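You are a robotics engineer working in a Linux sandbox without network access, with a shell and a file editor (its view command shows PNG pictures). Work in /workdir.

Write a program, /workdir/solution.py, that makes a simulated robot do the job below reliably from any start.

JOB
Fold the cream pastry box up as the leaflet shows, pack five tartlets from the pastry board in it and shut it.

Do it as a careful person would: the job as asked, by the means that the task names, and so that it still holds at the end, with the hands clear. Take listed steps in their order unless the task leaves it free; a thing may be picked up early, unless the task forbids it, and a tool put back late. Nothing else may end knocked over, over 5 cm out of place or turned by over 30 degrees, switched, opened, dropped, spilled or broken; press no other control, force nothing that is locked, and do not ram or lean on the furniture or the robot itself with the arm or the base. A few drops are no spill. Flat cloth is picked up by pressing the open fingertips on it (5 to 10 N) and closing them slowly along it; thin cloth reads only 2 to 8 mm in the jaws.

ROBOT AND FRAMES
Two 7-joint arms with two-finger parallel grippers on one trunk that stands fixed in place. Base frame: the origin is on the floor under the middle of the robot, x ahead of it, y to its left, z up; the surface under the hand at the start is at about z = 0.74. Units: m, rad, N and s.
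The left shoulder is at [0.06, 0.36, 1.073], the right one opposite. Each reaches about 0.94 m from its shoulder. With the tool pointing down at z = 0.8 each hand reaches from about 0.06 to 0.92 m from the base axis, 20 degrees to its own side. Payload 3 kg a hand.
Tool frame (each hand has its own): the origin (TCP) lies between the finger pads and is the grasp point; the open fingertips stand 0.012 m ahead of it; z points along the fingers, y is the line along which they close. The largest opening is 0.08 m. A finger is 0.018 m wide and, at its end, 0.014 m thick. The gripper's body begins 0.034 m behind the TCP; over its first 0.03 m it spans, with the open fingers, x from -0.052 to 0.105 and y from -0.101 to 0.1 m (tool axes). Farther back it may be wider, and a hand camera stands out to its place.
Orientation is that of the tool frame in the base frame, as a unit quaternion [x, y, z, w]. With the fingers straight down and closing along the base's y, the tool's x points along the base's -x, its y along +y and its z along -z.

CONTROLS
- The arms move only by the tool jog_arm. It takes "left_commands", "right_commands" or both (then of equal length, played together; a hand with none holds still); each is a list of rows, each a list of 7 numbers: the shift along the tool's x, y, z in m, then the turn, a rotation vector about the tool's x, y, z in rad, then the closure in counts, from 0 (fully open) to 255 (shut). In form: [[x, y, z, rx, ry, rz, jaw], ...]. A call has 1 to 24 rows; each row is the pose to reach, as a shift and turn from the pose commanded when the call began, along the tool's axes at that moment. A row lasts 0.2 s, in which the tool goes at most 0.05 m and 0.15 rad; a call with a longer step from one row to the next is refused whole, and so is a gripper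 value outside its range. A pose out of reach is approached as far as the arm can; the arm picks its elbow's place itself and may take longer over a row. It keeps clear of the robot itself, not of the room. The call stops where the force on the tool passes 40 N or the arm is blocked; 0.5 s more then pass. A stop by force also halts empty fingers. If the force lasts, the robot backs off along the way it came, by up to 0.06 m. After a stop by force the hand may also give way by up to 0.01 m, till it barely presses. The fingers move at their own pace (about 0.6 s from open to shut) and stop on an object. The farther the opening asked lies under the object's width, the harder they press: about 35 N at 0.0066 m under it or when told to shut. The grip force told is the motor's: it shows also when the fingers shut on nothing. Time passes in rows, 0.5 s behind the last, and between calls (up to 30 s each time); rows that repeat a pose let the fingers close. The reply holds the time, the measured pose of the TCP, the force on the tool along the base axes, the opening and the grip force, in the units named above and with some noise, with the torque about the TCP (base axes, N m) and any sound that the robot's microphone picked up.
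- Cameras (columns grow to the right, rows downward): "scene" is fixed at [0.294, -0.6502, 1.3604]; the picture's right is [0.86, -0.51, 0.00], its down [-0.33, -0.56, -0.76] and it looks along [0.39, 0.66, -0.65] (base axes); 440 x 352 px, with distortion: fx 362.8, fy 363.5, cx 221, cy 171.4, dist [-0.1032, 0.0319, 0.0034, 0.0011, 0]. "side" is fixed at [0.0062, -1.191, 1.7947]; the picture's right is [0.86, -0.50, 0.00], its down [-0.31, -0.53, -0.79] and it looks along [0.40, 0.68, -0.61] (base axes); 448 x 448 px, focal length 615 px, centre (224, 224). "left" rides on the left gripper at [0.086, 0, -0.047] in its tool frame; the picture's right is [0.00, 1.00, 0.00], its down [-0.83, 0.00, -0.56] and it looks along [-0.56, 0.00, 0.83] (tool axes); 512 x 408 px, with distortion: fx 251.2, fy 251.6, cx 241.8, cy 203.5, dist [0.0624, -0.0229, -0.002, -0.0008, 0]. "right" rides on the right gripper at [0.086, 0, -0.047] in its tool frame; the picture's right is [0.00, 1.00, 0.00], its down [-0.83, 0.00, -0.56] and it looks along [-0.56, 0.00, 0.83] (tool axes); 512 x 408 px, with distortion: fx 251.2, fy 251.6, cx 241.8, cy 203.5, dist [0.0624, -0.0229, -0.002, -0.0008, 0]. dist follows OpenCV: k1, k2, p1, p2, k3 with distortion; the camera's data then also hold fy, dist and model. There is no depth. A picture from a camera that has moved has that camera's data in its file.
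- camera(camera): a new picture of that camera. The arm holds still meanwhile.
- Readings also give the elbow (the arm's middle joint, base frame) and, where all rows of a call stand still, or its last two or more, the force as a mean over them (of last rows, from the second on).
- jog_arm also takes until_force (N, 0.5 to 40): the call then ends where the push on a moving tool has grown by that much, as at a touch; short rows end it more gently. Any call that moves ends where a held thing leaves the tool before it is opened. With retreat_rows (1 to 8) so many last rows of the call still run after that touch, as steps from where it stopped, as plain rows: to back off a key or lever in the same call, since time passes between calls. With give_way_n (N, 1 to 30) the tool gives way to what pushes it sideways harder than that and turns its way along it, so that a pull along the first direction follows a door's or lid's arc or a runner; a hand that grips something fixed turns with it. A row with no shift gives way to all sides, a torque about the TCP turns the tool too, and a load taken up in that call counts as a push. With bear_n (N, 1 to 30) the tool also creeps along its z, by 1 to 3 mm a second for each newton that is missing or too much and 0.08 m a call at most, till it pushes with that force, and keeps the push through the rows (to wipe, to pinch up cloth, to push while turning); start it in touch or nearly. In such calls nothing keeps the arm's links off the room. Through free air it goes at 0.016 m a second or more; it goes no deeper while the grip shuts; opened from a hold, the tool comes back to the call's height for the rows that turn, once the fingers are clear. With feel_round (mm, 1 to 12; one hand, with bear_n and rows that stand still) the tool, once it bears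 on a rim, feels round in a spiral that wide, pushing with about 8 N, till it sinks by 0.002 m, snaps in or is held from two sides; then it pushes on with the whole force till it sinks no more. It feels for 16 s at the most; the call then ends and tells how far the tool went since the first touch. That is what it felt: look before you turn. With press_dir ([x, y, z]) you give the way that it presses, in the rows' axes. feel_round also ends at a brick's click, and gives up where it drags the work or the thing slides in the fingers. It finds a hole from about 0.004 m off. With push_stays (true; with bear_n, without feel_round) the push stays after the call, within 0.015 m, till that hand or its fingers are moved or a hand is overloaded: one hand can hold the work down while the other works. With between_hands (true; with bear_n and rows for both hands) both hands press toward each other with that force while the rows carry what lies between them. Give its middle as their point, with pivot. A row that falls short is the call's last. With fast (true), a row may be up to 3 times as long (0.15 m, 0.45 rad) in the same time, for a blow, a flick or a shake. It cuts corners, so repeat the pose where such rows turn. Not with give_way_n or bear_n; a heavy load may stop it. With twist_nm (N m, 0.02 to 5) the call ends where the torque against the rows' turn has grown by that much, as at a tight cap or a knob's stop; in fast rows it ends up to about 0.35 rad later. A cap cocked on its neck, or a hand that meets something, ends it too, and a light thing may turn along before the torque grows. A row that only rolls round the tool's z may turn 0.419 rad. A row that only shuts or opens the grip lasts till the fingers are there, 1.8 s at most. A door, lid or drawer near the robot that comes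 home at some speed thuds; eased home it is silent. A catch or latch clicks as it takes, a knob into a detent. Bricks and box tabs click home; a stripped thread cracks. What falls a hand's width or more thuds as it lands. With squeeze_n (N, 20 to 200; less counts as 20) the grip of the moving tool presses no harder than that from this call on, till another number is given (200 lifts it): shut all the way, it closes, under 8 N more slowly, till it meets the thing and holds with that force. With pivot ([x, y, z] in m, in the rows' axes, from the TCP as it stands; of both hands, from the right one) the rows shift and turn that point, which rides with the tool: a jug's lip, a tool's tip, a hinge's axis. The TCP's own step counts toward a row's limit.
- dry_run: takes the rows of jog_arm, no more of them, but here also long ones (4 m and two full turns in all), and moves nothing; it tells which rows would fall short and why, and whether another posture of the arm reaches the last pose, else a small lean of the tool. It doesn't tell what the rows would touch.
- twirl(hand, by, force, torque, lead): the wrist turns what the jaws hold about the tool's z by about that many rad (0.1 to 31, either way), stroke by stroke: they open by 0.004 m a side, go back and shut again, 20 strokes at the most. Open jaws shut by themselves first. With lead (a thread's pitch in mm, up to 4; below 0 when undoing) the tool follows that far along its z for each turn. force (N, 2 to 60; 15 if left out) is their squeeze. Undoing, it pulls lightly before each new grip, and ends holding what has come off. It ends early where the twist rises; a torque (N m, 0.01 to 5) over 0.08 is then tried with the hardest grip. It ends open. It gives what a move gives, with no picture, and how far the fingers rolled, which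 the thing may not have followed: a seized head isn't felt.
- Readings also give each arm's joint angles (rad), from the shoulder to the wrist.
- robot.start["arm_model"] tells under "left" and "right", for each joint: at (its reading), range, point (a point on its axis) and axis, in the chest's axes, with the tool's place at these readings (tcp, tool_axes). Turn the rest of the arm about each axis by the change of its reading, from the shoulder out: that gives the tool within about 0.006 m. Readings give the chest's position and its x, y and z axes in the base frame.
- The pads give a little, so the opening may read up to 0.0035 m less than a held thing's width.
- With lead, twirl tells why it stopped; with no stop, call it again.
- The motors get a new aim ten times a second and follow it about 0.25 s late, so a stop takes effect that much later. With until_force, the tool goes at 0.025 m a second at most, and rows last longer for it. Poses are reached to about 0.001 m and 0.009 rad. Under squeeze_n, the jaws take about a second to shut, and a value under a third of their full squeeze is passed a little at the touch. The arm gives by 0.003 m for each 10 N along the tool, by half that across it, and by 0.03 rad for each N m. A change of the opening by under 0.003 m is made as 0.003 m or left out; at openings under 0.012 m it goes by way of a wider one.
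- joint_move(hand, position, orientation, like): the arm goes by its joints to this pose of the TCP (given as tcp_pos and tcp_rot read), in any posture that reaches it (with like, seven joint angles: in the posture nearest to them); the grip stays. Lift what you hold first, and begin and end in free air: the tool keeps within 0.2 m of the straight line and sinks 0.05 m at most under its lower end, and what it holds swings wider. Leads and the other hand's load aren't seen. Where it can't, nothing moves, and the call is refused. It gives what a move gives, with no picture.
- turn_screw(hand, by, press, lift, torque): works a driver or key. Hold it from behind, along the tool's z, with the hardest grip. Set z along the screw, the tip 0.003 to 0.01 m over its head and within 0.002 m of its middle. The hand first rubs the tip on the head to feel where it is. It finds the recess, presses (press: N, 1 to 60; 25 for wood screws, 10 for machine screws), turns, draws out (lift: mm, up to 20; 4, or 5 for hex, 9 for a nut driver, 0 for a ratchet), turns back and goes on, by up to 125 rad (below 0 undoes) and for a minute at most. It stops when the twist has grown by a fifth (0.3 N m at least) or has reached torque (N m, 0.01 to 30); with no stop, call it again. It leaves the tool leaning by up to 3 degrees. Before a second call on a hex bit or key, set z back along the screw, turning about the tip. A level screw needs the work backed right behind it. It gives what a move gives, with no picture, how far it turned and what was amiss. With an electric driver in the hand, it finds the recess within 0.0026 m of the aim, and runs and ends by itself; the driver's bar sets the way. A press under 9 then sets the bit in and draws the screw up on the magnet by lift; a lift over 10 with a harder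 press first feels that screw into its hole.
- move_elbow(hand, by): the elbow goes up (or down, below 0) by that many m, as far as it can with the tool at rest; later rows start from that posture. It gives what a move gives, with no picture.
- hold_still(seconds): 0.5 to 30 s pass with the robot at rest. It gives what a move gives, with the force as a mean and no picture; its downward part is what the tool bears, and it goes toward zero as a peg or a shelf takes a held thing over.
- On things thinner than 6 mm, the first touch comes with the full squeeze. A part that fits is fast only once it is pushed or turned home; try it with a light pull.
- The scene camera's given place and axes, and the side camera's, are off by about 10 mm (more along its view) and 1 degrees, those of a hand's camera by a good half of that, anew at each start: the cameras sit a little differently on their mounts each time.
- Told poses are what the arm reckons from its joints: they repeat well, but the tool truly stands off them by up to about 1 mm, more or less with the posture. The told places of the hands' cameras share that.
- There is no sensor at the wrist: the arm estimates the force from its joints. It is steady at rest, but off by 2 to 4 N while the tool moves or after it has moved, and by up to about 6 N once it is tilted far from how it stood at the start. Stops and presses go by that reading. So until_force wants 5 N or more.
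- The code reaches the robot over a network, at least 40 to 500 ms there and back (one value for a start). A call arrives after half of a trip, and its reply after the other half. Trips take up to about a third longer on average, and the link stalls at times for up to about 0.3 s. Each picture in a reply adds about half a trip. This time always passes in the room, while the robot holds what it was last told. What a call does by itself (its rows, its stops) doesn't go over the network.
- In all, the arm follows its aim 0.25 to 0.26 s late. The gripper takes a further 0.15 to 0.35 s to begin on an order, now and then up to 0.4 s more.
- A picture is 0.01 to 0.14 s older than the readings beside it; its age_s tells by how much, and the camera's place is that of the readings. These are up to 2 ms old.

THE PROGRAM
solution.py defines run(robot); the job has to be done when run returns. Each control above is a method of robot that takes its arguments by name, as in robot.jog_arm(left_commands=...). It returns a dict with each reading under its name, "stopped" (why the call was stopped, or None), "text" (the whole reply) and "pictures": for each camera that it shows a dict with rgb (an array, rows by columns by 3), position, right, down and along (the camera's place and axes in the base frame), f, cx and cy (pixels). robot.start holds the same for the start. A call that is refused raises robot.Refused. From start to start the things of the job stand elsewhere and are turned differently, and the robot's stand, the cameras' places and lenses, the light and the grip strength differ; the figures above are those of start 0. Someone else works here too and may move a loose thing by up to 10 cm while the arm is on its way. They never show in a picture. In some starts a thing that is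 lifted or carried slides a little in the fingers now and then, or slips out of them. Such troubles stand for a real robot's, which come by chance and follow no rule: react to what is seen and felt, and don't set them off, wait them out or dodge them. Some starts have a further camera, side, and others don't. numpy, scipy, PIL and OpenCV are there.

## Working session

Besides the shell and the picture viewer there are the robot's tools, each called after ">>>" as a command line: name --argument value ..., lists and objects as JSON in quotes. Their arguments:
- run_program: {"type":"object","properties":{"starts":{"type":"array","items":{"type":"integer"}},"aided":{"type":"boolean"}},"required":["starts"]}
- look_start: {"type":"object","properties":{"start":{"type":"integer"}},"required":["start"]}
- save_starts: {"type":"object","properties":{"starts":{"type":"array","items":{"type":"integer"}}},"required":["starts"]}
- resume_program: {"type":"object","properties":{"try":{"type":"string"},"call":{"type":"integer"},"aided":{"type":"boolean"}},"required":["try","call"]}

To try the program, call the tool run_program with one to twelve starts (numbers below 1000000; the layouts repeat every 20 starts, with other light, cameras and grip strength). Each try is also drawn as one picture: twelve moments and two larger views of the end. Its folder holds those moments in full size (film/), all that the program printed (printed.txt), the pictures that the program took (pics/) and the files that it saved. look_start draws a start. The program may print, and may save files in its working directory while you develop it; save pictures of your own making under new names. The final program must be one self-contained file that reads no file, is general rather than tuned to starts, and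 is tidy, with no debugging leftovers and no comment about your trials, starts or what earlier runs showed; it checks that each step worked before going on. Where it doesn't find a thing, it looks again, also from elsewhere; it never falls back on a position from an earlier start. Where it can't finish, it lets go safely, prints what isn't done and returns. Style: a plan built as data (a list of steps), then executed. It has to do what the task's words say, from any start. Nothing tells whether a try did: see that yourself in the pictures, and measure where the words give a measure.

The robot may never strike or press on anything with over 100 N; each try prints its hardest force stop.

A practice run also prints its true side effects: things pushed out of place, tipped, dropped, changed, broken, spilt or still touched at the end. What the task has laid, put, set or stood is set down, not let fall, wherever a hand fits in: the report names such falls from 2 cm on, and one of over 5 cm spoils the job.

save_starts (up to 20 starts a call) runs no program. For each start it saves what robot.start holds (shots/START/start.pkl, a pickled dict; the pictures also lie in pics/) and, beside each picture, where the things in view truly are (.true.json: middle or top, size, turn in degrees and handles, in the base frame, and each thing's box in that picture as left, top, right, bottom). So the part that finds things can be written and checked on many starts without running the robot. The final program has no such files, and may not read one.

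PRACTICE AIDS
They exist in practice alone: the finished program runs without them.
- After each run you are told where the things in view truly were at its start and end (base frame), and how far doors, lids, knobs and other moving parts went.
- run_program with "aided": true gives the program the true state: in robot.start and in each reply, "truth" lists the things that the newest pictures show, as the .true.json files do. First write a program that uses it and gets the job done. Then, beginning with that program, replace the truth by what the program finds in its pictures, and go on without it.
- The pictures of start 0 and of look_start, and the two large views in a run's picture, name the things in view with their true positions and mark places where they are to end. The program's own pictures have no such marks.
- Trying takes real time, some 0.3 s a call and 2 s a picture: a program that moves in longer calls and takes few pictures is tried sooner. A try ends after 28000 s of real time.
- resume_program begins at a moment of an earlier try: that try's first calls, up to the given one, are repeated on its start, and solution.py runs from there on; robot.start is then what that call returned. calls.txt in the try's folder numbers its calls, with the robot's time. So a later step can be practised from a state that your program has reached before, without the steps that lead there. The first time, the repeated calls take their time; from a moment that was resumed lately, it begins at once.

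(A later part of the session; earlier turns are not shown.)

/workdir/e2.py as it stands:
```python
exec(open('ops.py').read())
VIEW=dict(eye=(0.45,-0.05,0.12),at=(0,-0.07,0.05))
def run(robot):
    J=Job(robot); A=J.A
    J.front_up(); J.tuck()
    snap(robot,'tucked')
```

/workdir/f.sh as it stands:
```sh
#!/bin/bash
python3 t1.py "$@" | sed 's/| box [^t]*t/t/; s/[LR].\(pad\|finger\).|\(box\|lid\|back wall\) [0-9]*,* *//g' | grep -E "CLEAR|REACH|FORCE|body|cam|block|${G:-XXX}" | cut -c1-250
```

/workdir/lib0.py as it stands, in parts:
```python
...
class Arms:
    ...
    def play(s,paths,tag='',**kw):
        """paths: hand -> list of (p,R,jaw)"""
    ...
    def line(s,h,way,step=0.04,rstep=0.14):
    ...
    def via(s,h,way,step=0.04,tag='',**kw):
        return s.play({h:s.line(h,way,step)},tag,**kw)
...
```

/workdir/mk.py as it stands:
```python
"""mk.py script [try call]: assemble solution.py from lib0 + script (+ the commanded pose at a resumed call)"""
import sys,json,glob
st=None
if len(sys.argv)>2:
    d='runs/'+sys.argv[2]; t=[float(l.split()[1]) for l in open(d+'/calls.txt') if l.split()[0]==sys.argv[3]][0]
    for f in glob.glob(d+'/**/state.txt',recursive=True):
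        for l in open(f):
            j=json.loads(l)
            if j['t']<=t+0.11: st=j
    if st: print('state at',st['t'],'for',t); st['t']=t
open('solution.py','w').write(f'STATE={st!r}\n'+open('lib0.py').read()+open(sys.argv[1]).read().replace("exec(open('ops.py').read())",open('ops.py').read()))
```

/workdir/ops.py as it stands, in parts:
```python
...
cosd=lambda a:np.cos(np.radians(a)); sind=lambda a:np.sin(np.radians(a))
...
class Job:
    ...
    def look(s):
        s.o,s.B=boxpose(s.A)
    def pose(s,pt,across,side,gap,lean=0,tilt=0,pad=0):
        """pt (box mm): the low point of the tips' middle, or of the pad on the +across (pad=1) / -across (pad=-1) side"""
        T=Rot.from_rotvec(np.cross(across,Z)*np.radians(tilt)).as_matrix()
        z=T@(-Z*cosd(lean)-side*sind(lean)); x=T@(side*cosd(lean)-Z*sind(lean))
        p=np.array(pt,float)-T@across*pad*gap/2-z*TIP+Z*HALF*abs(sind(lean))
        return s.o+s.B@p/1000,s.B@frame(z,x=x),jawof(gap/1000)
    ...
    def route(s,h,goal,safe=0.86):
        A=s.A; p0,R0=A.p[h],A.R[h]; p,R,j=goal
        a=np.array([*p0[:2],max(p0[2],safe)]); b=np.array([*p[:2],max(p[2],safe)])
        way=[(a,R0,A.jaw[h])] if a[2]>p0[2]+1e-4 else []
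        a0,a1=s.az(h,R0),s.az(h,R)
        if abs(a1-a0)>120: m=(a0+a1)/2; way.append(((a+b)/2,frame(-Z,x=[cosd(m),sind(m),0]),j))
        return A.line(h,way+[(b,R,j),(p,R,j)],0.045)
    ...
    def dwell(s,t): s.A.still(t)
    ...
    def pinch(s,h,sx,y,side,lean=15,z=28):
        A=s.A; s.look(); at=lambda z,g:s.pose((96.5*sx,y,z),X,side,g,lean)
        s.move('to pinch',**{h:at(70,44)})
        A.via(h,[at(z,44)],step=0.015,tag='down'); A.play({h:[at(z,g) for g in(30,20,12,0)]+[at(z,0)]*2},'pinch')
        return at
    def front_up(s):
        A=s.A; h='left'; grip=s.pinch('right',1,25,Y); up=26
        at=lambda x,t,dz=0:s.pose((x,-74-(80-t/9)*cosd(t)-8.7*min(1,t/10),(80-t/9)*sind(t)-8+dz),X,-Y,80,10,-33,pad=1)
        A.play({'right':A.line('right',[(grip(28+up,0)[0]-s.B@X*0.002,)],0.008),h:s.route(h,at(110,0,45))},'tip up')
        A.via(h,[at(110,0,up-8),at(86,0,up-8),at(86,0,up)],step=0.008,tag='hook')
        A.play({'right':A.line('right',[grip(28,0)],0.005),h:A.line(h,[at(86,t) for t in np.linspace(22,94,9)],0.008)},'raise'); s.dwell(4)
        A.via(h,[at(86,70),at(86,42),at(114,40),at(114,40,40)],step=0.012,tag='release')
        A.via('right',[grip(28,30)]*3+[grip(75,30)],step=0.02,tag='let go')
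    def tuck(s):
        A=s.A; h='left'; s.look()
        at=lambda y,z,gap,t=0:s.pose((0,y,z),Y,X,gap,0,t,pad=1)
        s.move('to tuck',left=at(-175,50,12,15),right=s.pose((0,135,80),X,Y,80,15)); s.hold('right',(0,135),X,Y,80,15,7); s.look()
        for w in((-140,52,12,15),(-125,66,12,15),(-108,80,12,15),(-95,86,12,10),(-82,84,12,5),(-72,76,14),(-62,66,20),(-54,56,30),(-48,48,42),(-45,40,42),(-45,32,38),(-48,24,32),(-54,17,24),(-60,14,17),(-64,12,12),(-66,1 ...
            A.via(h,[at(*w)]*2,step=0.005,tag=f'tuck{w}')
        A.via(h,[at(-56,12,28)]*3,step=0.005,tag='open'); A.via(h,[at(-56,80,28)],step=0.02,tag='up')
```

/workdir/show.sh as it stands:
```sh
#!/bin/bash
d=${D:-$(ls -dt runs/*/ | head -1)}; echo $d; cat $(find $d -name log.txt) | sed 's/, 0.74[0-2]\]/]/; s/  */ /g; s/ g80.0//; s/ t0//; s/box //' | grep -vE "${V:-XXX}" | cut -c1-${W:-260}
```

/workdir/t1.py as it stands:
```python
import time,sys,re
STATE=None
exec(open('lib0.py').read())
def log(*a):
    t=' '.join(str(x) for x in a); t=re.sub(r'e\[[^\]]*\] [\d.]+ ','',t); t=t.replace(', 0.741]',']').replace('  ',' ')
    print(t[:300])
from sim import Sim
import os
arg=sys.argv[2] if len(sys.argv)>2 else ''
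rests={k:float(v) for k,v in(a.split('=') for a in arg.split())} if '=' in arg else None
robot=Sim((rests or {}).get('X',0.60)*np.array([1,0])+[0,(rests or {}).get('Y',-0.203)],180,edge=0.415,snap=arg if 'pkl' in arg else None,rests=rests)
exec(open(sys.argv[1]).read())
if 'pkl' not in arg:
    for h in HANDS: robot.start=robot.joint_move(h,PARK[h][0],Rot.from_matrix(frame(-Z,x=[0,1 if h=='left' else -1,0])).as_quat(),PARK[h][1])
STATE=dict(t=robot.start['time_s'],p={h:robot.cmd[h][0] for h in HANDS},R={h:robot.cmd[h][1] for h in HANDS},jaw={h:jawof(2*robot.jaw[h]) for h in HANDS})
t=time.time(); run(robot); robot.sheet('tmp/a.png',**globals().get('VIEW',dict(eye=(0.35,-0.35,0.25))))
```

```bash
cd /workdir && python3 - <<'E'
s=open('ops.py').read()
s=s.replace("(-54,17,24),(-60,14,17),(-64,12,12),(-66,12,9)):","(-51,16,28),(-55,12,22),(-60,13,17),(-64,14,12),(-66,15,9),(-68,15,5),(-68,11,5)):")
s=s.replace("A.via(h,[at(-56,12,28)]*3,step=0.005,tag='open'); A.via(h,[at(-56,80,28)],step=0.02,tag='up')","A.via(h,[at(-66,13,9),at(-62,13,17),at(-56,13,30),at(-40,13,60),at(-30,13,76)],step=0.015,tag='open'); A.via(h,[at(-28,80,76)],step=0.02,tag='up')")
open('ops.py','w').write(s)
E
G=. ./f.sh e2.py "S=79 FE=74 BE=82 X=0.528" | sed 's/[LR]BE=[0-9]* //g' | cut -c1-200 | tail -9; python3 mk.py e2.py 027_start0 75
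```

```text
[43.1] tuck(-51, 16, 28) l: F[-0. -2.1 5.3] g28.4 t0 FW=88 IW=69 LFE=90 LS=89 RFE=90 RS=89 WT=86 {L.padb|inner wall 5, }
[44.0] tuck(-55, 12, 22) l: F[-0. -2.8 4.8] g22.6 t0 FW=88 IW=73 LFE=90 LS=90 RFE=90 RS=90 WT=89 {L.pada|front wall 2, L.padb|inner wall 5, }
[44.9] tuck(-60, 13, 17) l: F[-0. -4.2 1. ] g18.6 t0 FW=88 IW=81 LFE=90 LS=90 RFE=90 RS=90 WT=86 {L.pada|front wall 4, L.padb|inner wall 6, }
[45.8] tuck(-64, 14, 12) l: F[-0. -4.4 0.3] g15.5 t0 FW=88 IW=90 LFE=90 LS=89 RFE=90 RS=89 WT=82 {L.pada|front wall 9, L.padb|inner wall 12, }
[46.7] tuck(-66, 15, 9) l: F[-0. -3.4 0.5] g13.1 t1 BW=1 FW=88 IW=96 LFE=90 LS=89 RFE=90 RS=89 WT=79 {L.pada|front wall 10, L.padb|inner wall 13, }
[47.6] tuck(-68, 15, 5) l: F[ 0.  1. -0.2] g9.3 t1 BW=1 FW=89 IW=98 LFE=90 LS=89 RFE=90 RS=89 WT=83 {L.pada|front wall 13, L.padb|inner wall 13, }
[48.5] tuck(-68, 11, 5) l: F[0. 1.9 4.4] g9.4 t0 FW=89 IW=95 LFE=90 LS=90 RFE=90 RS=90 WT=87 {L.pada|front wall 12, L.padb|inner wall 10, }
[50.0] open l: F[ 0. 0. -0.] g76.0 t0 FW=89 IW=93 LFE=90 LS=90 RFE=90 RS=90 WT=87 {L.pada|front wall 4, L.padb|inner wall 3, }
[51.3] up l: F[ 0. 0. -0.] g76.0 t0 FW=89 IW=93 LFE=90 LS=90 RFE=90 RS=90 WT=87 {}
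state at 193.3 for 193.3
```

>>> resume_program --try "027_start0" --call 75 --aided true

```text
start 0: the program ran to its end; ended at 258 s after 33 calls; force stops 0; side effects: tart box lid is still touched; picture: runs/037_start0/film.png
truly, at the start (base frame, m): cream pastry box middle [0.665, -0.058, 0.741], turned 169.0 degrees; tartlet middle [0.637, 0.191, 0.761], turned -83.0 degrees; cream pastry box inside top [0.665, -0.059, 0.743], turned 169.0 degrees; tartlet middle [0.717, 0.164, 0.761], turned -58.0 degrees; tartlet middle [0.557, 0.217, 0.761], turned -108.0 degrees; tartlet middle [0.702, 0.253, 0.761], turned -8.0 degrees; tartlet middle [0.622, 0.28, 0.761], turned -33.0 degrees; cream pastry box back wall middle [0.646, -0.154, 0.741], turned to -0.0 degrees (shut 90.0, open 0.0); cream pastry box right back ear middle [0.528, -0.131, 0.741], turned to 0.0 degrees (shut 90.0, open 0.0); cream pastry box right lid wing middle [0.52, -0.228, 0.741], turned to 0.0 degrees (shut 90.0, open 0.0); cream pastry box lid middle [0.629, -0.246, 0.741], turned to 0.0 degrees (shut 90.0, open 0.0); cream pastry box right side middle [0.546, -0.035, 0.741], turned to 0.0 degrees (shut 90.0, open 0.0); cream pastry box lid flap middle [0.612, -0.333, 0.741], turned to 0.0 degrees (shut 90.0, open 0.0); cream pastry box left back ear middle [0.765, -0.176, 0.741], turned to 0.0 degrees (shut 90.0, open 0.0); cream pastry box left lid wing middle [0.736, -0.269, 0.741], turned to 0.0 degrees (shut 90.0, open 0.0); cream pastry box left side middle [0.783, -0.081, 0.741], turned to 0.0 degrees (shut 90.0, open 0.0)
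truly, at the end (base frame, m): cream pastry box middle [0.529, -0.202, 0.742], turned -178.0 degrees; cream pastry box inside top [0.529, -0.204, 0.743], turned -178.0 degrees; tartlet middle [0.557, 0.217, 0.761], turned -108.0 degrees; tartlet middle [0.622, 0.28, 0.761], turned -33.0 degrees; cream pastry box back wall middle [0.534, -0.3, 0.741], turned to -0.0 degrees (shut 90.0, open 0.0); cream pastry box lid middle [0.538, -0.393, 0.741], turned to 0.0 degrees (shut 90.0, open 0.0); cream pastry box front wall middle [0.525, -0.104, 0.742], turned to 1.7 degrees (shut 90.0, open 0.0); cream pastry box left front ear middle [0.6, -0.121, 0.771], turned to 76.0 degrees (shut 90.0, open 0.0); cream pastry box right front ear middle [0.452, -0.124, 0.77], turned to 68.5 degrees (shut 90.0, open 0.0); cream pastry box left back ear middle [0.608, -0.274, 0.77], turned to 80.3 degrees (shut 90.0, open 0.0); cream pastry box right back ear middle [0.458, -0.279, 0.77], turned to 84.7 degrees (shut 90.0, open 0.0); cream pastry box wall top middle [0.524, -0.077, 0.743], turned to 0.7 degrees (shut 90.0, open 0.0); cream pastry box inner wall middle [0.523, -0.05, 0.745], turned to 1.0 degrees (shut 90.0, open 0.0); cream pastry box left lid wing middle [0.648, -0.392, 0.742], turned to 0.8 degrees (shut 90.0, open 0.0); cream pastry box right lid wing middle [0.428, -0.401, 0.742], turned to 0.1 degrees (shut 90.0, open 0.0); cream pastry box left side middle [0.631, -0.198, 0.765], turned to 78.2 degrees (shut 90.0, open 0.0)
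truly, parts that move: cream pastry box back wall turns from 90 (shut) to 0 (open) degrees: -0 at the start, -0.1 to 0.1 on the way, -0 at the end; cream pastry box right back ear turns from 90 (shut) to 0 (open) degrees: 0 at the start, 0 to 84.7 on the way, 84.7 at the end; cream pastry box right lid wing turns from 90 (shut) to 0 (open) degrees: 0 at the start, 0 to 0.1 on the way, 0.1 at the end; cream pastry box lid turns from 90 (shut) to 0 (open) degrees: 0 at the start, 0 to 0.1 on the way, 0 at the end; cream pastry box right side turns from 90 (shut) to 0 (open) degrees: 0 at the start, 0 to 89.7 on the way, 79.8 at the end; cream pastry box lid flap turns from 90 (shut) to 0 (open) degrees: 0 at the start, 0 to 0 on the way, 0 at the end; cream pastry box left back ear turns from 90 (shut) to 0 (open) degrees: 0 at the start, 0 to 80.4 on the way, 80.3 at the end; cream pastry box left lid wing turns from 90 (shut) to 0 (open) degrees: 0 at the start, 0 to 0.8 on the way, 0.8 at the end
```

```bash
cd /workdir && ./show.sh | sed 's/[LR]BE=[0-9]* //g' | cut -c1-250
```

```text
runs/037_start0/
state restored
[194.9] to pinch r: e[-0.2 0.4 -1.4] 0.4 F[-0.1 -0.1 0.9] g44.1 | [0.528, -0.203] -177.0 LFE=76 LS=78 RFE=68 RS=79
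[196.2] down r: e[ 0.4 0.2 -1.1] 0.3 F[ 0.4 -0.7 0.2] g44.1 | [0.528, -0.203] -177.0 LFE=76 LS=78 RFE=68 RS=79
[198.2] pinch r: e[ 0.4 0.2 -0.8] 0.3 F[-0.2 -1.3 1.8] g2.9 | [0.529, -0.202] -178.0 LFE=76 LS=78 RFE=68 RS=90
[201.8] tip up r: e[-0.4 -0. -0.9] 0.3 F[-0.2 2.1 -0.1] g2.9 l: e[ 0.7 -0.4 -0.1] 0.2 F[-0.1 -0.8 0.5] | [0.53, -0.203, 0.756] -178.0 t6 LFE=76 LS=78 RFE=68 RS=83
[204.4] hook l: e[ 1.1 -0.3 0.2] 0.3 F[-3.2 0.5 -1.1] | [0.53, -0.203, 0.756] -178.0 t6 FW=2 LFE=76 LS=78 RFE=68 RS=83
[208.5] raise r: e[ 0.4 0.1 -0.4] 0.3 F[-0.4 1.1 1.1] g2.9 l: e[ 0.6 -0.6 0.1] 0.3 F[-1.9 0. -0.3] | [0.529, -0.202] -177.0 FW=2 IW=1 LFE=76 LS=78 RFE=68 RS=90 WT=1
[213.1] still L [-1.99, -0.08, -0.32] R [-0.36, 0.96, 1.1] [0.529, -0.202] -177.0 FW=2 IW=1 LFE=76 LS=78 RFE=68 RS=90 WT=1
[216.3] release l: e[ 0.3 -0.1 0.1] 0.3 F[ 0. -0.3 -1.4] | [0.529, -0.202] -177.0 FW=2 IW=1 LFE=76 LS=78 RFE=68 RS=90 WT=1
[218.6] let go r: e[ 0.3 0.2 -0.5] 0.3 F[1.3 0.7 0.6] g29.9 | [0.529, -0.202] -177.0 FW=2 IW=1 LFE=76 LS=78 RFE=68 RS=80 WT=1
[222.4] to tuck l: e[ 1.1 -0.2 -0.2] 0.2 F[-1.7 -0.1 2. ] g11.6 r: e[-0.2 0.3 -0.3] 0.5 F[ 1.4 2.1 -0.3] | [0.529, -0.202] -177.0 FW=2 IW=1 LFE=76 LLW=1 RFE=68 WT=1
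[224.8] to hold r: e[ 0.2 -0.5 0.7] 0.5 F[1.4 2.9 1.4] | [0.529, -0.202] -177.0 FW=2 IW=1 LFE=76 LLW=1 RFE=68 WT=1
[226.4] hold r: e[-0. -0.7 7.1] 0.3 F[-3.9 2.4 18.4] | [0.529, -0.202] -178.0 FW=2 IW=1 LFE=76 LLW=1 RFE=68 WT=1
[228.7] tuck(-140, 52, 12, 15) l: e[ 0.9 -0.2 0.7] 0.2 F[ 0.1 0.6 -0.2] g11.6 | [0.529, -0.202] -178.0 FW=2 IW=1 LFE=76 LLW=1 RFE=68 WT=1
[230.5] tuck(-125, 66, 12, 15) l: e[0.2 0.2 0.1] 0.2 F[-0.7 0.2 0. ] g11.6 | [0.529, -0.202] -178.0 FW=2 IW=1 LFE=76 LLW=1 RFE=68 WT=1
[232.3] tuck(-108, 80, 12, 15) l: e[0.4 0.6 0.8] 0.2 F[-0.8 2.1 -0.6] g11.6 | [0.529, -0.202] -178.0 FW=2 IW=1 LFE=76 LLW=1 RFE=68 WT=1
[234.0] tuck(-95, 86, 12, 10) l: e[0.4 0.2 0.8] 0.1 F[-1.2 2.2 -0.2] g11.6 | [0.529, -0.202] -178.0 FW=2 IW=1 LFE=76 LLW=1 RFE=68 WT=1
[235.4] tuck(-82, 84, 12, 5) l: e[0.2 0.5 0.8] 0.3 F[-0.6 1.1 0.4] g11.6 | [0.529, -0.202] -178.0 FW=2 IW=1 LFE=76 LLW=1 RFE=68 WT=1
[236.9] tuck(-72, 76, 14) l: e[0.1 0.4 0.2] 0.3 F[-1.4 0.2 0.9] g14.8 | [0.529, -0.202] -178.0 FW=2 IW=1 LFE=76 LLW=1 RFE=68 WT=1
[238.3] tuck(-62, 66, 20) l: e[0.2 0.2 0.4] 0.3 F[-0.9 1.8 0.9] g19.7 | [0.529, -0.202] -178.0 FW=2 IW=1 LFE=76 LLW=1 LS=78 RFE=68 WT=1
[239.9] tuck(-54, 56, 30) l: e[0.2 0.1 0.7] 0.4 F[-0.2 -0.5 -0.1] g29.6 | [0.529, -0.202] -178.0 FW=2 IW=1 LFE=76 LLW=1 LS=78 RFE=68 WT=1
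[241.1] tuck(-48, 48, 42) l: e[0.1 0.3 0.1] 0.4 F[1.2 0.3 0.1] g41.8 | [0.529, -0.202] -178.0 FW=2 IW=1 LFE=76 LLW=1 LS=78 RFE=68 WT=1
[242.3] tuck(-45, 40, 42) l: e[ 1.2 -0.1 0.5] 0.4 F[-0.8 1. 0. ] g41.8 | [0.529, -0.202] -178.0 FW=2 IW=1 LFE=76 LLW=1 LS=78 RFE=68 WT=1
[243.6] tuck(-45, 32, 38) l: e[0.5 0.4 0.6] 0.4 F[-0.9 0.9 2.1] g37.7 | [0.529, -0.202] -178.0 FW=2 IW=1 LFE=76 LLW=1 LS=78 RFE=68 RS=80 WT=1
[244.8] tuck(-48, 24, 32) l: e[0.7 0.5 0.2] 0.4 F[-3.1 0.3 -0.1] g31.6 | [0.529, -0.202] -178.0 FW=2 IW=1 LFE=76 LLW=1 LS=78 RFE=68 RS=80 WT=1
[246.0] tuck(-51, 16, 28) l: e[0.4 0.3 0.3] 0.4 F[-1.2 1.8 0.6] g27.8 | [0.529, -0.202] -178.0 FW=2 IW=1 LFE=76 LLW=1 LS=78 RFE=68 RS=80 WT=1
[247.6] tuck(-55, 12, 22) l: e[1.1 0.2 0.6] 0.5 F[-1.1 0.5 0.7] g21.7 | [0.529, -0.202] -178.0 FW=2 IW=1 LFE=76 LLW=1 LS=78 RFE=68 RS=80 WT=1
[248.6] tuck(-60, 13, 17) l: e[0.9 0.2 0.6] 0.4 F[-1. 1.4 -0.9] g16.8 | [0.529, -0.202] -178.0 FW=2 IW=1 LFE=76 LLW=1 LS=78 RFE=68 RS=80 WT=1
[250.2] tuck(-64, 14, 12) l: e[ 0.9 -0.1 0.2] 0.3 F[-1.9 0.6 -0.3] g11.6 | [0.529, -0.202] -178.0 FW=2 IW=1 LFE=76 LLW=1 LS=78 RFE=68 RS=80 WT=1
[252.1] tuck(-66, 15, 9) l: e[ 0.2 -0.3 0.4] 0.3 F[-1.1 0.8 -0.5] g9.6 | [0.529, -0.202] -178.0 FW=2 IW=1 LFE=76 LLW=1 LS=78 RFE=68 RS=80 WT=1
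[253.9] tuck(-68, 15, 5) l: e[1. 0.4 0.7] 0.3 F[ 0.3 1. -0.1] g4.9 | [0.529, -0.202] -178.0 FW=2 IW=1 LFE=76 LLW=1 LS=78 RFE=68 RS=80 WT=1
[254.9] tuck(-68, 11, 5) l: e[0.7 0.5 0.1] 0.3 F[-0.4 2.6 1.7] g4.9 | [0.529, -0.202] -178.0 FW=2 IW=1 LFE=76 LLW=1 LS=78 RFE=68 RS=80 WT=1
[256.7] open l: e[0.4 0.4 0.5] 0.4 F[ 0. 2.3 -0.1] g76.0 | [0.529, -0.202] -178.0 FW=2 IW=1 LFE=76 LLW=1 LS=78 RFE=68 RS=80 WT=1
[258.2] up l: e[0.2 0.4 0.8] 0.4 F[-0.3 0.9 -0.1] g76.0 | [0.529, -0.202] -178.0 FW=2 IW=1 LFE=76 LLW=1 LS=78 RFE=68 WT=1
```

```bash
cd /workdir
python3 - <<'E'
s=open('ops.py').read()
a=s.index('    def front_up'); b=s.index('    def tuck')
s=s[:a]+'''    def front_up(s):
        A=s.A; h='left'; grip=s.pinch('right',1,25,Y); up=50
        at=lambda y,z,l=22:s.pose((62,y-8.7*cosd(l),z-17*sind(l)),X,-Y,12,l)
        A.play({'right':A.line('right',[(grip(28+up,0)[0]-s.B@X*0.006,)],0.01),h:s.route(h,at(-186,60))},'tip up')
        A.via(h,[at(-184,26),at(-166,26)],step=0.01,tag='under')
        A.play({'right':A.line('right',[grip(28,0)],0.006),h:A.line(h,[at(-151,30)],0.0018)},'lower')
        r=lambda t:82-max(0,t-50)/5
        A.via(h,[at(-74-(r(t)*cosd(t)+1.5*sind(t)),1.5+r(t)*sind(t)) for t in np.linspace(26,93,9)],step=0.012,tag='wall up'); s.dwell(4)
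        A.via(h,[at(-120,68),at(-165,68)],step=0.012,tag='release')
        A.via('right',[grip(28,30)]*3+[grip(75,30)],step=0.02,tag='let go')
'''+s[b:]
s=s.replace("""            A.via(h,[at(*w)]*2,step=0.005,tag=f'tuck{w}')""","""            way+=[at(*w)]
            if w[:2] in((-95,86),(-54,56),(-45,32),(-55,12),(-64,14),(-68,15),(-68,11)): A.via(h,way+way[-1:],step=0.005,tag=f'tuck{w}'); way=[]""").replace("15,7); s.look()\n        for w","15,7); s.look(); way=[]\n        for w")
open('ops.py','w').write(s)
E
G=. ./f.sh e2.py "S=79 FE=74 BE=82 X=0.528" | sed 's/[LR]BE=[0-9]* //g' | cut -c1-220
```

```text
state restored
[2.2] to pinch r: F[-0. 0. 0.] g44.0 t0 LFE=74 LS=79 RFE=74 RS=79 {}
[3.3] down r: F[-0. 0. 0.] g44.0 t0 LFE=74 LS=79 RFE=74 RS=79 {}
[5.1] pinch r: F[ 0.2 -0.  0.4] g3.0 t0 LFE=74 LS=79 RFE=74 RS=90 {R.pada|right side 8, R.padb|right side 7}
[6.8] tip up r: F[ 0.1 0. -0.4] g3.0 l: F[0. 0. 0.] g12.0 t13 FW=-1 LFE=74 LLW=3 LS=79 RFE=74 RS=77 {R.pada|right side 8, R.padb|right side 7}
[8.5] under l: F[ 1.5 4.3 -0.3] g12.3 t13 BW=-5 FW=5 IW=3 LFE=74 LS=79 lid=-3 RFE=74 RS=78 WT=3 {R.pada|right side 8, R.padb|right side 7, L.fingera|inner wall 5}
[10.7] lower r: F[-0.1 -2.9 0.5] g3.5 l: F[0. 2.2 0.3] g12.0 t0 FW=12 IW=16 LFE=74 LS=79 RFE=74 RS=88 WT=18 {R.pada|right side 9, R.padb|right side 9, L.fingera|inner wall 4, L.fingerb|inner wall 1}
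[13.0] wall up l: F[-1.9 3.  1.6] g12.4 t0 FW=64 IW=29 LFE=82 LS=76 RFE=87 RS=87 WT=37 {R.pada|right side 11, R.padb|right side 11, L.fingera|inner wall 1, L.fingerb|inner wall 2, L.padb|inner wall 4}
[13.6] still L [-1.4, 2.1, 1.6] R [2.3, -2.1, 0.1] box [0.531, -0.208] 178.4 t0 FW=64 IW=29 LFE=82 LS=76 RFE=87 RS=87 WT=37
[15.9] release l: F[-0. -0. -0.] g12.0 t0 FW=30 IW=10 LFE=74 LS=79 RFE=86 RS=90 WT=15 {R.pada|right side 8, R.padb|right side 10, L.padb|inner wall 3, L.fingerb|inner wall 1}
[17.6] let go r: F[-0. -0. -0.] g30.0 t0 FW=31 IW=10 LFE=74 LS=79 RFE=74 RS=79 WT=15 {}
[21.2] to tuck l: F[-0. -0. 0.] g12.0 r: F[ 0. -0. -0.] g80.0 t0 FW=31 IW=10 LFE=74 LS=79 RFE=74 RS=79 WT=15 {}
[22.7] to hold r: F[ 0. -0. 0.] g80.0 t0 FW=31 IW=10 LFE=74 LS=79 RFE=74 RS=79 WT=15 {}
[24.2] hold r: F[ 0.  0.1 17.2] g80.0 t0 FW=31 IW=10 LFE=74 LS=79 RFE=74 RS=79 WT=15 {}
[29.3] tuck(-95, 86, 12, 10) l: F[0. 2.1 0.7] g11.6 t7 BW=7 FW=61 IW=20 LFE=81 LS=76 RFE=81 RS=76 WT=29 {L.fingerb|inner wall 2}
[32.4] tuck(-54, 56, 30) l: F[0. 1.3 3.4] g29.7 t0 FW=83 IW=42 LFE=89 LS=83 RFE=89 RS=83 WT=52 {L.fingerb|inner wall 4, }
[34.3] tuck(-45, 32, 38) l: F[0. 0.8 6.7] g37.8 t0 FW=87 IW=57 LFE=90 LS=88 RFE=90 RS=88 WT=74 {L.fingerb|inner wall 4, L.padb|inner wall 6}
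[36.0] tuck(-55, 12, 22) l: F[-0. -2.6 5.7] g22.7 t0 FW=88 IW=74 LFE=90 LS=90 RFE=90 RS=90 WT=88 {L.padb|inner wall 6, L.pada|front wall 3}
[37.1] tuck(-64, 14, 12) l: F[-0. -4.3 0.4] g15.6 t0 FW=88 IW=90 LFE=90 LS=89 RFE=90 RS=89 WT=82 {L.pada|front wall 9, L.padb|inner wall 12, }
[38.2] tuck(-68, 15, 5) l: F[ 0.  1. -0.1] g9.4 t1 FW=89 IW=98 LFE=90 LS=89 RFE=90 RS=89 WT=83 {L.pada|front wall 13, L.padb|inner wall 13, }
[39.0] tuck(-68, 11, 5) l: F[0. 1.9 4.9] g9.4 t0 FW=89 IW=94 LFE=90 LS=90 RFE=90 RS=90 WT=87 {L.pada|front wall 12, L.padb|inner wall 10, }
[40.5] open l: F[0. 0. 0.] g76.0 t0 FW=89 IW=92 LFE=90 LS=90 RFE=90 RS=90 WT=88 {L.pada|front wall 4, L.padb|inner wall 3, }
[41.8] up l: F[ 0. 0. -0.] g76.0 t0 FW=89 IW=92 LFE=90 LS=90 RFE=90 RS=90 WT=88 {}
```

```bash
cd /workdir && python3 mk.py e2.py 027_start0 75
```

```text
state at 193.3 for 193.3
```

>>> resume_program --try "027_start0" --call 75 --aided true

```text
start 0: the program ran to its end; ended at 245 s after 22 calls; force stops 0; side effects: tart box lid is still touched; picture: runs/038_start0/film.png
truly, at the start (base frame, m): cream pastry box middle [0.665, -0.058, 0.741], turned 169.0 degrees; tartlet middle [0.637, 0.191, 0.761], turned -83.0 degrees; cream pastry box inside top [0.665, -0.059, 0.743], turned 169.0 degrees; tartlet middle [0.717, 0.164, 0.761], turned -58.0 degrees; tartlet middle [0.557, 0.217, 0.761], turned -108.0 degrees; tartlet middle [0.702, 0.253, 0.761], turned -8.0 degrees; tartlet middle [0.622, 0.28, 0.761], turned -33.0 degrees; cream pastry box back wall middle [0.646, -0.154, 0.741], turned to -0.0 degrees (shut 90.0, open 0.0); cream pastry box right back ear middle [0.528, -0.131, 0.741], turned to 0.0 degrees (shut 90.0, open 0.0);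 cream pastry box right lid wing middle [0.52, -0.228, 0.741], turned to 0.0 degrees (shut 90.0, open 0.0); cream pastry box lid middle [0.629, -0.246, 0.741], turned to 0.0 degrees (shut 90.0, open 0.0); cream pastry box right side middle [0.546, -0.035, 0.741], turned to 0.0 degrees (shut 90.0, open 0.0); cream pastry box lid flap middle [0.612, -0.333, 0.741], turned to 0.0 degrees (shut 90.0, open 0.0); cream pastry box left back ear middle [0.765, -0.176, 0.741], turned to 0.0 degrees (shut 90.0, open 0.0); cream pastry box left lid wing middle [0.736, -0.269, 0.741], turned to 0.0 degrees (shut 90.0, open 0.0); cream pastry box left side middle [0.783, -0.081, 0.741], turned to 0.0 degrees (shut 90.0, open 0.0)
truly, at the end (base frame, m): cream pastry box middle [0.529, -0.203, 0.742], turned -178.0 degrees; cream pastry box inside top [0.529, -0.204, 0.743], turned -178.0 degrees; tartlet middle [0.557, 0.217, 0.761], turned -108.0 degrees; tartlet middle [0.622, 0.28, 0.761], turned -33.0 degrees; cream pastry box back wall middle [0.533, -0.301, 0.741], turned to -0.0 degrees (shut 90.0, open 0.0); cream pastry box lid middle [0.537, -0.394, 0.741], turned to 0.0 degrees (shut 90.0, open 0.0); cream pastry box front wall middle [0.525, -0.105, 0.743], turned to 2.9 degrees (shut 90.0, open 0.0); cream pastry box left front ear middle [0.6, -0.122, 0.771], turned to 76.0 degrees (shut 90.0, open 0.0); cream pastry box right front ear middle [0.452, -0.125, 0.77], turned to 69.0 degrees (shut 90.0, open 0.0); cream pastry box left back ear middle [0.608, -0.275, 0.77], turned to 80.3 degrees (shut 90.0, open 0.0); cream pastry box right back ear middle [0.458, -0.279, 0.77], turned to 84.7 degrees (shut 90.0, open 0.0); cream pastry box wall top middle [0.524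, -0.078, 0.746], turned to 28.9 degrees (shut 90.0, open 0.0); cream pastry box inner wall middle [0.523, -0.055, 0.76], turned to -0.3 degrees (shut 90.0, open 0.0); cream pastry box left lid wing middle [0.648, -0.392, 0.742], turned to 0.4 degrees (shut 90.0, open 0.0); cream pastry box right lid wing middle [0.427, -0.401, 0.742], turned to 0.1 degrees (shut 90.0, open 0.0); cream pastry box left side middle [0.631, -0.199, 0.765], turned to 78.2 degrees (shut 90.0, open 0.0)
truly, parts that move: cream pastry box back wall turns from 90 (shut) to 0 (open) degrees: -0 at the start, -0.6 to 0.1 on the way, -0 at the end; cream pastry box right back ear turns from 90 (shut) to 0 (open) degrees: 0 at the start, 0 to 84.7 on the way, 84.7 at the end; cream pastry box right lid wing turns from 90 (shut) to 0 (open) degrees: 0 at the start, 0 to 0.1 on the way, 0.1 at the end; cream pastry box lid turns from 90 (shut) to 0 (open) degrees: 0 at the start, -0.2 to 0.1 on the way, 0 at the end; cream pastry box right side turns from 90 (shut) to 0 (open) degrees: 0 at the start, 0 to 89.7 on the way, 79.8 at the end; cream pastry box lid flap turns from 90 (shut) to 0 (open) degrees: 0 at the start, 0 to 0 on the way, 0 at the end; cream pastry box left back ear turns from 90 (shut) to 0 (open) degrees: 0 at the start, 0 to 80.4 on the way, 80.3 at the end; cream pastry box left lid wing turns from 90 (shut) to 0 (open) degrees: 0 at the start, 0 to 0.4 on the way, 0.4 at the end
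```

```bash
cd /workdir && V="pinch|down|to hold" ./show.sh | sed 's/[LR]BE=[0-9]* //g' | cut -c1-250
```

```text
runs/038_start0/
state restored
[201.6] tip up r: e[-0.3 -0.1 -0.2] 0.3 F[-0.2 2.1 -0.5] g2.9 l: e[ 0.8 0. -0.2] 0.3 F[-1.3 1.7 0.3] g12.2 | [0.532, -0.202, 0.77] -178.0 t13 LFE=76 LS=78 RFE=68 RS=77
[203.5] under l: e[ 1.7 2.6 -0.6] 0.6 F[-1. 7.5 -0.8] g12.2 | [0.532, -0.206, 0.77] -178.0 t13 LFE=76 LS=78 RFE=68 RS=77
[205.9] lower r: e[ 1.5 -2.9 0.1] 1.0 F[-0.1 -5.6 2.3] g2.9 l: e[ 1.4 2. -0.2] 0.6 F[-0.7 5.9 2.3] g12.2 | [0.532, -0.208] -179.0 FW=10 IW=14 LFE=76 LS=78 RFE=68 RS=88 WT=20
[208.3] wall up l: e[ 1.4 -0.3 -0.2] 0.3 F[-1.6 -0.1 -0.3] g12.2 | [0.529, -0.203] -178.0 FW=3 LFE=76 LS=78 RFE=69 RS=90 WT=29
[213.0] still L [-1.85, -0.21, -0.7] R [0.25, 2.36, 0.28] [0.529, -0.203] -178.0 FW=3 LFE=76 LS=78 RFE=69 RS=90 WT=29
[215.4] release l: e[ 0.5 -0.2 0.1] 0.3 F[-0.7 1. -0.3] g12.2 | [0.529, -0.203] -178.0 FW=3 LFE=76 LS=78 RFE=69 RS=90 WT=29
[217.8] let go r: e[ 0. 0.7 -0.5] 0.4 F[-0.1 1.3 0.8] g29.9 | [0.529, -0.203] -178.0 FW=3 LFE=76 LS=78 RFE=69 RS=80 WT=29
[221.6] to tuck l: e[ 0.6 -0. 0.2] 0.3 F[ 0.1 -0.9 1.8] g12.2 r: e[-0.2 0.3 -0.1] 0.3 F[0.6 2.3 0.7] | [0.529, -0.203] -178.0 FW=3 LFE=76 RFE=69 WT=29
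[225.0] hold r: e[0.6 0.8 6.8] 0.3 F[-4.9 0.1 20.8] | [0.529, -0.203] -178.0 FW=3 LFE=76 RFE=69 WT=29
[230.3] tuck(-95, 86, 12, 10) l: e[0.3 0.2 0.4] 0.4 F[-0.5 0.4 -1. ] g12.2 | [0.529, -0.203] -178.0 FW=3 LFE=76 RFE=69 WT=29
[233.5] tuck(-54, 56, 30) l: e[ 0.6 -0.3 0.6] 0.3 F[-1.7 1.1 -0.7] g30.2 | [0.529, -0.203] -178.0 FW=3 LFE=76 LS=78 RFE=69 WT=29
[235.5] tuck(-45, 32, 38) l: e[0.6 0.2 0.9] 0.3 F[ 0.9 -0.1 -0.1] g38.0 | [0.529, -0.203] -178.0 FW=3 LFE=76 LS=78 RFE=69 RS=80 WT=29
[237.4] tuck(-55, 12, 22) l: e[1.2 0.4 0.9] 0.3 F[ 0.2 -0.5 -1.8] g22.0 | [0.529, -0.203] -178.0 FW=3 LFE=76 LS=78 RFE=69 RS=80 WT=29
[238.6] tuck(-64, 14, 12) l: e[0.8 0.2 1.2] 0.3 F[-1.7 0.9 0.2] g12.2 | [0.529, -0.203] -178.0 FW=3 LFE=76 LS=78 RFE=69 RS=80 WT=29
[240.6] tuck(-68, 15, 5) l: e[0.2 0. 0.5] 0.5 F[-0.5 -1. 0.1] g4.1 | [0.529, -0.203] -178.0 FW=3 LFE=76 LS=78 RFE=69 RS=80 WT=29
[241.7] tuck(-68, 11, 5) l: e[ 0.6 -0.3 0.3] 0.5 F[-1.1 0.5 0. ] g4.1 | [0.529, -0.203] -178.0 FW=3 LFE=76 LS=78 RFE=69 RS=80 WT=29
[243.5] open l: e[ 0.5 0.3 -0.2] 0.2 F[-1. 1.3 1. ] g76.3 | [0.529, -0.203] -178.0 FW=3 LFE=76 LS=78 RFE=69 RS=80 WT=29
[244.9] up l: e[0.4 0.6 0.1] 0.2 F[ 0.4 -0.6 -1.4] g76.3 | [0.529, -0.203] -178.0 FW=3 LFE=76 LS=78 RFE=69 WT=29
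```

```bash
cd /workdir && for r in 029 034 035 036; do echo == $r; D=runs/${r}_start0/ ./show.sh | grep -E "FW=|IW=|WT=" | sed -E 's/[LR](BE|LW)=-?[0-9]* //g; s/\| \[[^]]*\] -?[0-9.]+//; s/ g[0-9.]+//' | cut -c1-150 | tail -$([ $r = 036 ] && echo 24 || echo 14); done
```

```text
== 029
[263.9] to edge l: e[0.4 0.4 0.1] 0.4 F[-1.6 -1.7 0.1]  IW=1 LFE=76 LS=78 RFE=68 RS=79 WT=1
[265.9] in l: e[0.1 3.3 0.3] 0.7 F[-1.6 7.2 2.1]  IW=1 LFE=76 LS=78 RFE=68 RS=79 WT=1
[269.1] TRY x0 lean0 tilt-2.5 give3 z1.2 v1 l: e[ 0. 3.3 -0.6] 0.6 F[-0.4 7.2 1.1]  FW=5 IW=3 LFE=76 LS=78 RFE=68 RS=79 WT=3
[270.4] release l: e[ 0.5 -0.3 0.3] 0.4 F[-0.3 0.4 1.5]  IW=1 LFE=76 LS=78 RFE=68 RS=79 WT=1
[271.4] to edge l: e[5.6 3.4 2.7] 1.7 F[8.8 6.7 3. ]  IW=1 LFE=76 LS=78 RFE=63 RS=76 WT=1
[273.6] in l: e[8.9 3.8 6.2] 2.2 F[14.8 6.9 9.4]  IW=1 LFE=76 LS=78 RFE=75 RS=86 WT=1
[274.7] in+ l: e[8.7 6.9 6.1] 2.3 F[13.4 14.1 11.7]  IW=1 LFE=76 LS=78 RFE=76 RS=86 WT=1
[278.5] TRY x50 lean0 tilt-2.5 give3 z-1 v1 l: e[4.6 5.1 1.6] 1.2 F[ 7.8 11.9 1.8]  FW=4 IW=2 LFE=76 LS=78 RFE=76 RS=77 WT=3
[279.8] release l: e[1.1 1.4 0.9] 0.6 F[2.7 2.3 1.8]  IW=1 LFE=76 LS=78 RFE=62 RS=78 WT=1
[280.6] to edge l: e[ 0. -0.2 0.4] 0.1 F[-0.6 1.8 -0.5]  IW=1 LFE=76 LS=78 RFE=63 RS=78 WT=1
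[282.6] in l: e[1.1 4.2 2.3] 0.8 F[-1.8 11.1 7.3]  IW=1 LFE=76 LS=78 RFE=63 RS=78 WT=1
[283.4] in+ l: e[1.3 2.5 2.3] 0.8 F[-1. 9.6 7. ]  IW=1 LFE=76 LS=78 RFE=63 RS=78 WT=1
[285.5] TRY x0 lean0 tilt-2.5 give3 z-1 v2.5 l: e[ 1.2 2.8 -1.2] 0.4 F[1.7 6.2 0.5]  FW=5 IW=2 LFE=76 LS=78 RFE=63 RS=78 WT=2
[286.5] release l: e[-0.2 0.2 0.2] 0.2 F[-0.5 -0.3 0.3]  IW=1 LFE=76 LS=78 RFE=63 RS=78 WT=1
== 034
[211.1] TRY 3 l: e[ 1.3 4.2 -0.8] 0.5 F[-0.5 9.8 0.5]  FW=4 IW=2 LFE=76 LS=78 RFE=68 RS=79 WT=3
[212.4] release l: e[ 0.3 -0.2 1. ] 0.3 F[-0.4 -0.2 1. ]  IW=1 LFE=76 LS=78 RFE=68 RS=79 WT=1
[213.2] to edge l: e[ 0. -0.1 0.9] 0.3 F[-0.7 -0.1 0.9]  IW=1 LFE=76 LS=78 RFE=68 RS=79 WT=1
[215.2] in l: e[1.4 3.5 3.2] 0.8 F[-2. 8.4 8.7]  IW=1 LFE=76 LS=78 RFE=68 RS=79 WT=1
[216.1] in+ l: e[1.4 2.4 3.2] 0.8 F[-1.1 6.8 8.1]  IW=1 LFE=76 LS=78 RFE=68 RS=79 WT=1
[217.7] TRY 5 l: e[ 1.4 3.3 -1.1] 0.3 F[-0.6 8.9 0.9]  FW=8 IW=5 LFE=76 LS=78 RFE=68 RS=79 WT=6
[218.9] release l: e[ 0.4 -0. -0. ] 0.4 F[-1.5 0.3 2.8]  IW=1 LFE=76 LS=78 RFE=68 RS=79 WT=1
[219.8] to edge l: e[ 0.3 -0.1 0.3] 0.3 F[-1.4 0.3 3.1]  IW=1 LFE=76 LS=78 RFE=68 RS=79 WT=1
[221.8] in l: e[1.6 3.5 2.7] 0.7 F[-4. 9.6 9.5]  IW=1 LFE=76 LS=78 RFE=68 RS=79
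[222.6] in+ l: e[1.5 2.4 2.8] 0.7 F[-2.4 7.9 7.4]  IW=1 LFE=76 LS=78 RFE=68 RS=79
[224.7] TRY 7 l: e[ 1.5 3.3 -0.6] 0.2 F[0.2 6.5 0.1]  FW=11 IW=7 LFE=76 LS=78 RFE=68 RS=79 WT=8
[231.4] TRY 9 l: e[ 1.4 3.8 -0.2] 0.4 F[-1. 9.6 -0.3]  FW=13 IW=10 LFE=76 LS=78 RFE=68 RS=79 WT=11
== 035
[268.8] off l: e[0.8 0.6 0.1] 0.3 F[ 0.2 -1.1 0.8]  FW=16 LFE=76 LS=78 RFE=70 RS=77 WT=7
[270.0] lift r: e[-0.2 -0.3 0.3] 0.4 F[ 0.2 0.1 -0.5]  FW=16 LFE=76 LS=78 RFE=70 RS=77 WT=7
[272.0] r: e[-0.3 0.4 0.7] 0.5 F[0.1 0.9 0.9]  FW=16 LFE=76 LS=78 RFE=70 WT=7
[273.6] to hold r: e[ 0.3 0.1 -0.1] 0.4 F[-0.1 1.6 1.2]  FW=16 LFE=76 RFE=70 WT=7
[275.2] hold r: e[ 0.5 -0.1 6.9] 0.3 F[-3.8 -1.1 17.5]  FW=16 LFE=76 RFE=70 WT=7
[278.5] to tuck l: e[-0.2 0. 0.5] 0.1 F[ 0.8 -0.5 0.8]  FW=16 LFE=76 RFE=70 WT=7
[282.1] over l: e[0.3 0.7 0. ] 0.2 F[0.7 0.7 0.3]  FW=16 LFE=76 LS=78 RFE=70 RS=77 WT=7
[283.8] tuck(-40, 42, -86) l: e[ 0.7 -0.2 0.9] 0.2 F[-1.1 0.9 -0.1]  FW=16 LFE=76 LS=78 RFE=70 RS=77 WT=7
[285.2] tuck(-42, 32, -80) l: e[1.1 0.1 0.8] 0.2 F[0.4 1. 1. ]  FW=16 LFE=76 LS=78 RFE=70 RS=77 WT=7
[286.6] tuck(-47, 22, -77) l: e[0.2 0.3 0.2] 0.2 F[-0.6 0.1 0.5]  FW=16 LFE=76 LS=78 RFE=70 RS=77 WT=7
[288.0] tuck(-54, 14, -76) l: e[0.9 0.1 0.6] 0.2 F[-1.1 0.7 2.6]  FW=16 LFE=76 LS=78 RFE=70 RS=77 WT=7
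[289.6] tuck(-60, 12, -76) l: e[ 0.8 -0.3 0.5] 0.2 F[ 0.3 -1.3 1.4]  FW=16 LFE=76 LS=78 RFE=70 RS=77 WT=7
[290.6] tuck(-64, 12, -75.5) l: e[1.6 0.4 0.7] 0.3 F[ 0.1 -0.6 0.5]  FW=16 LFE=76 LS=78 RFE=70 RS=77 WT=7
[292.2] tuck(-66, 12, -75) l: e[ 0.6 -0.1 0.5] 0.4 F[-1.5 -0.8 0. ]  FW=16 LFE=76 LS=78 RFE=70 RS=77 WT=7
== 036
[253.5] turn l: e[ 0.1 -0.6 0.2] 0.2 F[-0.1 -0.4 2. ]  FW=16 LFE=76 LS=78 RFE=70 RS=77 WT=7
[258.9] wall up l: e[1. 0.4 0.6] 0.2 F[-1.6 1.2 1.8]  FW=76 IW=6 LFE=85 LS=75 RFE=85 RS=74 WT=15
[259.8] wall up l: e[1.5 1.1 0.2] 0.1 F[-0.1 0.4 -0.1]  FW=81 IW=6 LFE=87 LS=75 RFE=87 RS=74 WT=13
[262.4] roll l: e[0.9 0.5 4.5] 0.1 F[-3.3 6.5 9.4]  FW=98 IW=13 LFE=122 LS=74 RFE=123 RS=73 WT=50
[267.0] still L [-2.87, 6.09, 8.79] R [-1.16, -4.67, 21.02] [0.53, -0.203] -178.0 FW=98 IW=12 LFE=123 LS=74 RFE=124 RS=74 WT=51
[270.1] off l: e[ 0.1 -0.2 0.9] 0.2 F[-1.6 0. 0.6]  FW=54 IW=1 LFE=76 LS=74 RFE=79 RS=74 WT=27
[271.3] lift r: e[-0.1 -0.2 0.4] 0.4 F[-1.6 0.4 -0.2]  FW=54 IW=1 LFE=76 LS=74 RFE=79 RS=74 WT=27
[273.1] r: e[-0.6 0.5 1. ] 0.5 F[-1.1 0.5 1.1]  FW=54 IW=1 LFE=76 RFE=79 RS=74 WT=27
[274.8] to hold r: e[-0.2 0.4 0.6] 0.3 F[ 0.4 -0.3 -0.2]  FW=54 IW=1 LFE=76 RFE=79 WT=27
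[276.4] hold r: e[0.2 0. 7. ] 0.3 F[-4.2 0.2 17.2]  FW=54 IW=1 LFE=76 RFE=79 WT=27
[279.6] to tuck l: e[0.5 0.3 0.6] 0.3 F[-0.8 1.4 0.8]  FW=54 IW=1 LFE=76 RFE=79 WT=27
[283.3] over l: e[2.7 4.7 6.5] 0.7 F[-4.9 18.8 15.6]  FW=96 IW=16 LFE=117 LS=77 RFE=120 WT=51
[284.9] tuck(-40, 42, -86) l: e[ 4.4 3. 14.8] 1.9 F[-5.4 19.6 29.6]  FW=96 IW=21 LFE=119 LS=78 RFE=123 WT=52
[285.9] tuck(-42, 32, -80) l: e[ 6.1 4.3 27.1] 2.2 F[0.3 3.6 3.5]  FW=94 IW=18 LFE=114 LS=80 RFE=115 WT=55 stopped in row 2 (left hand): the force on 
```

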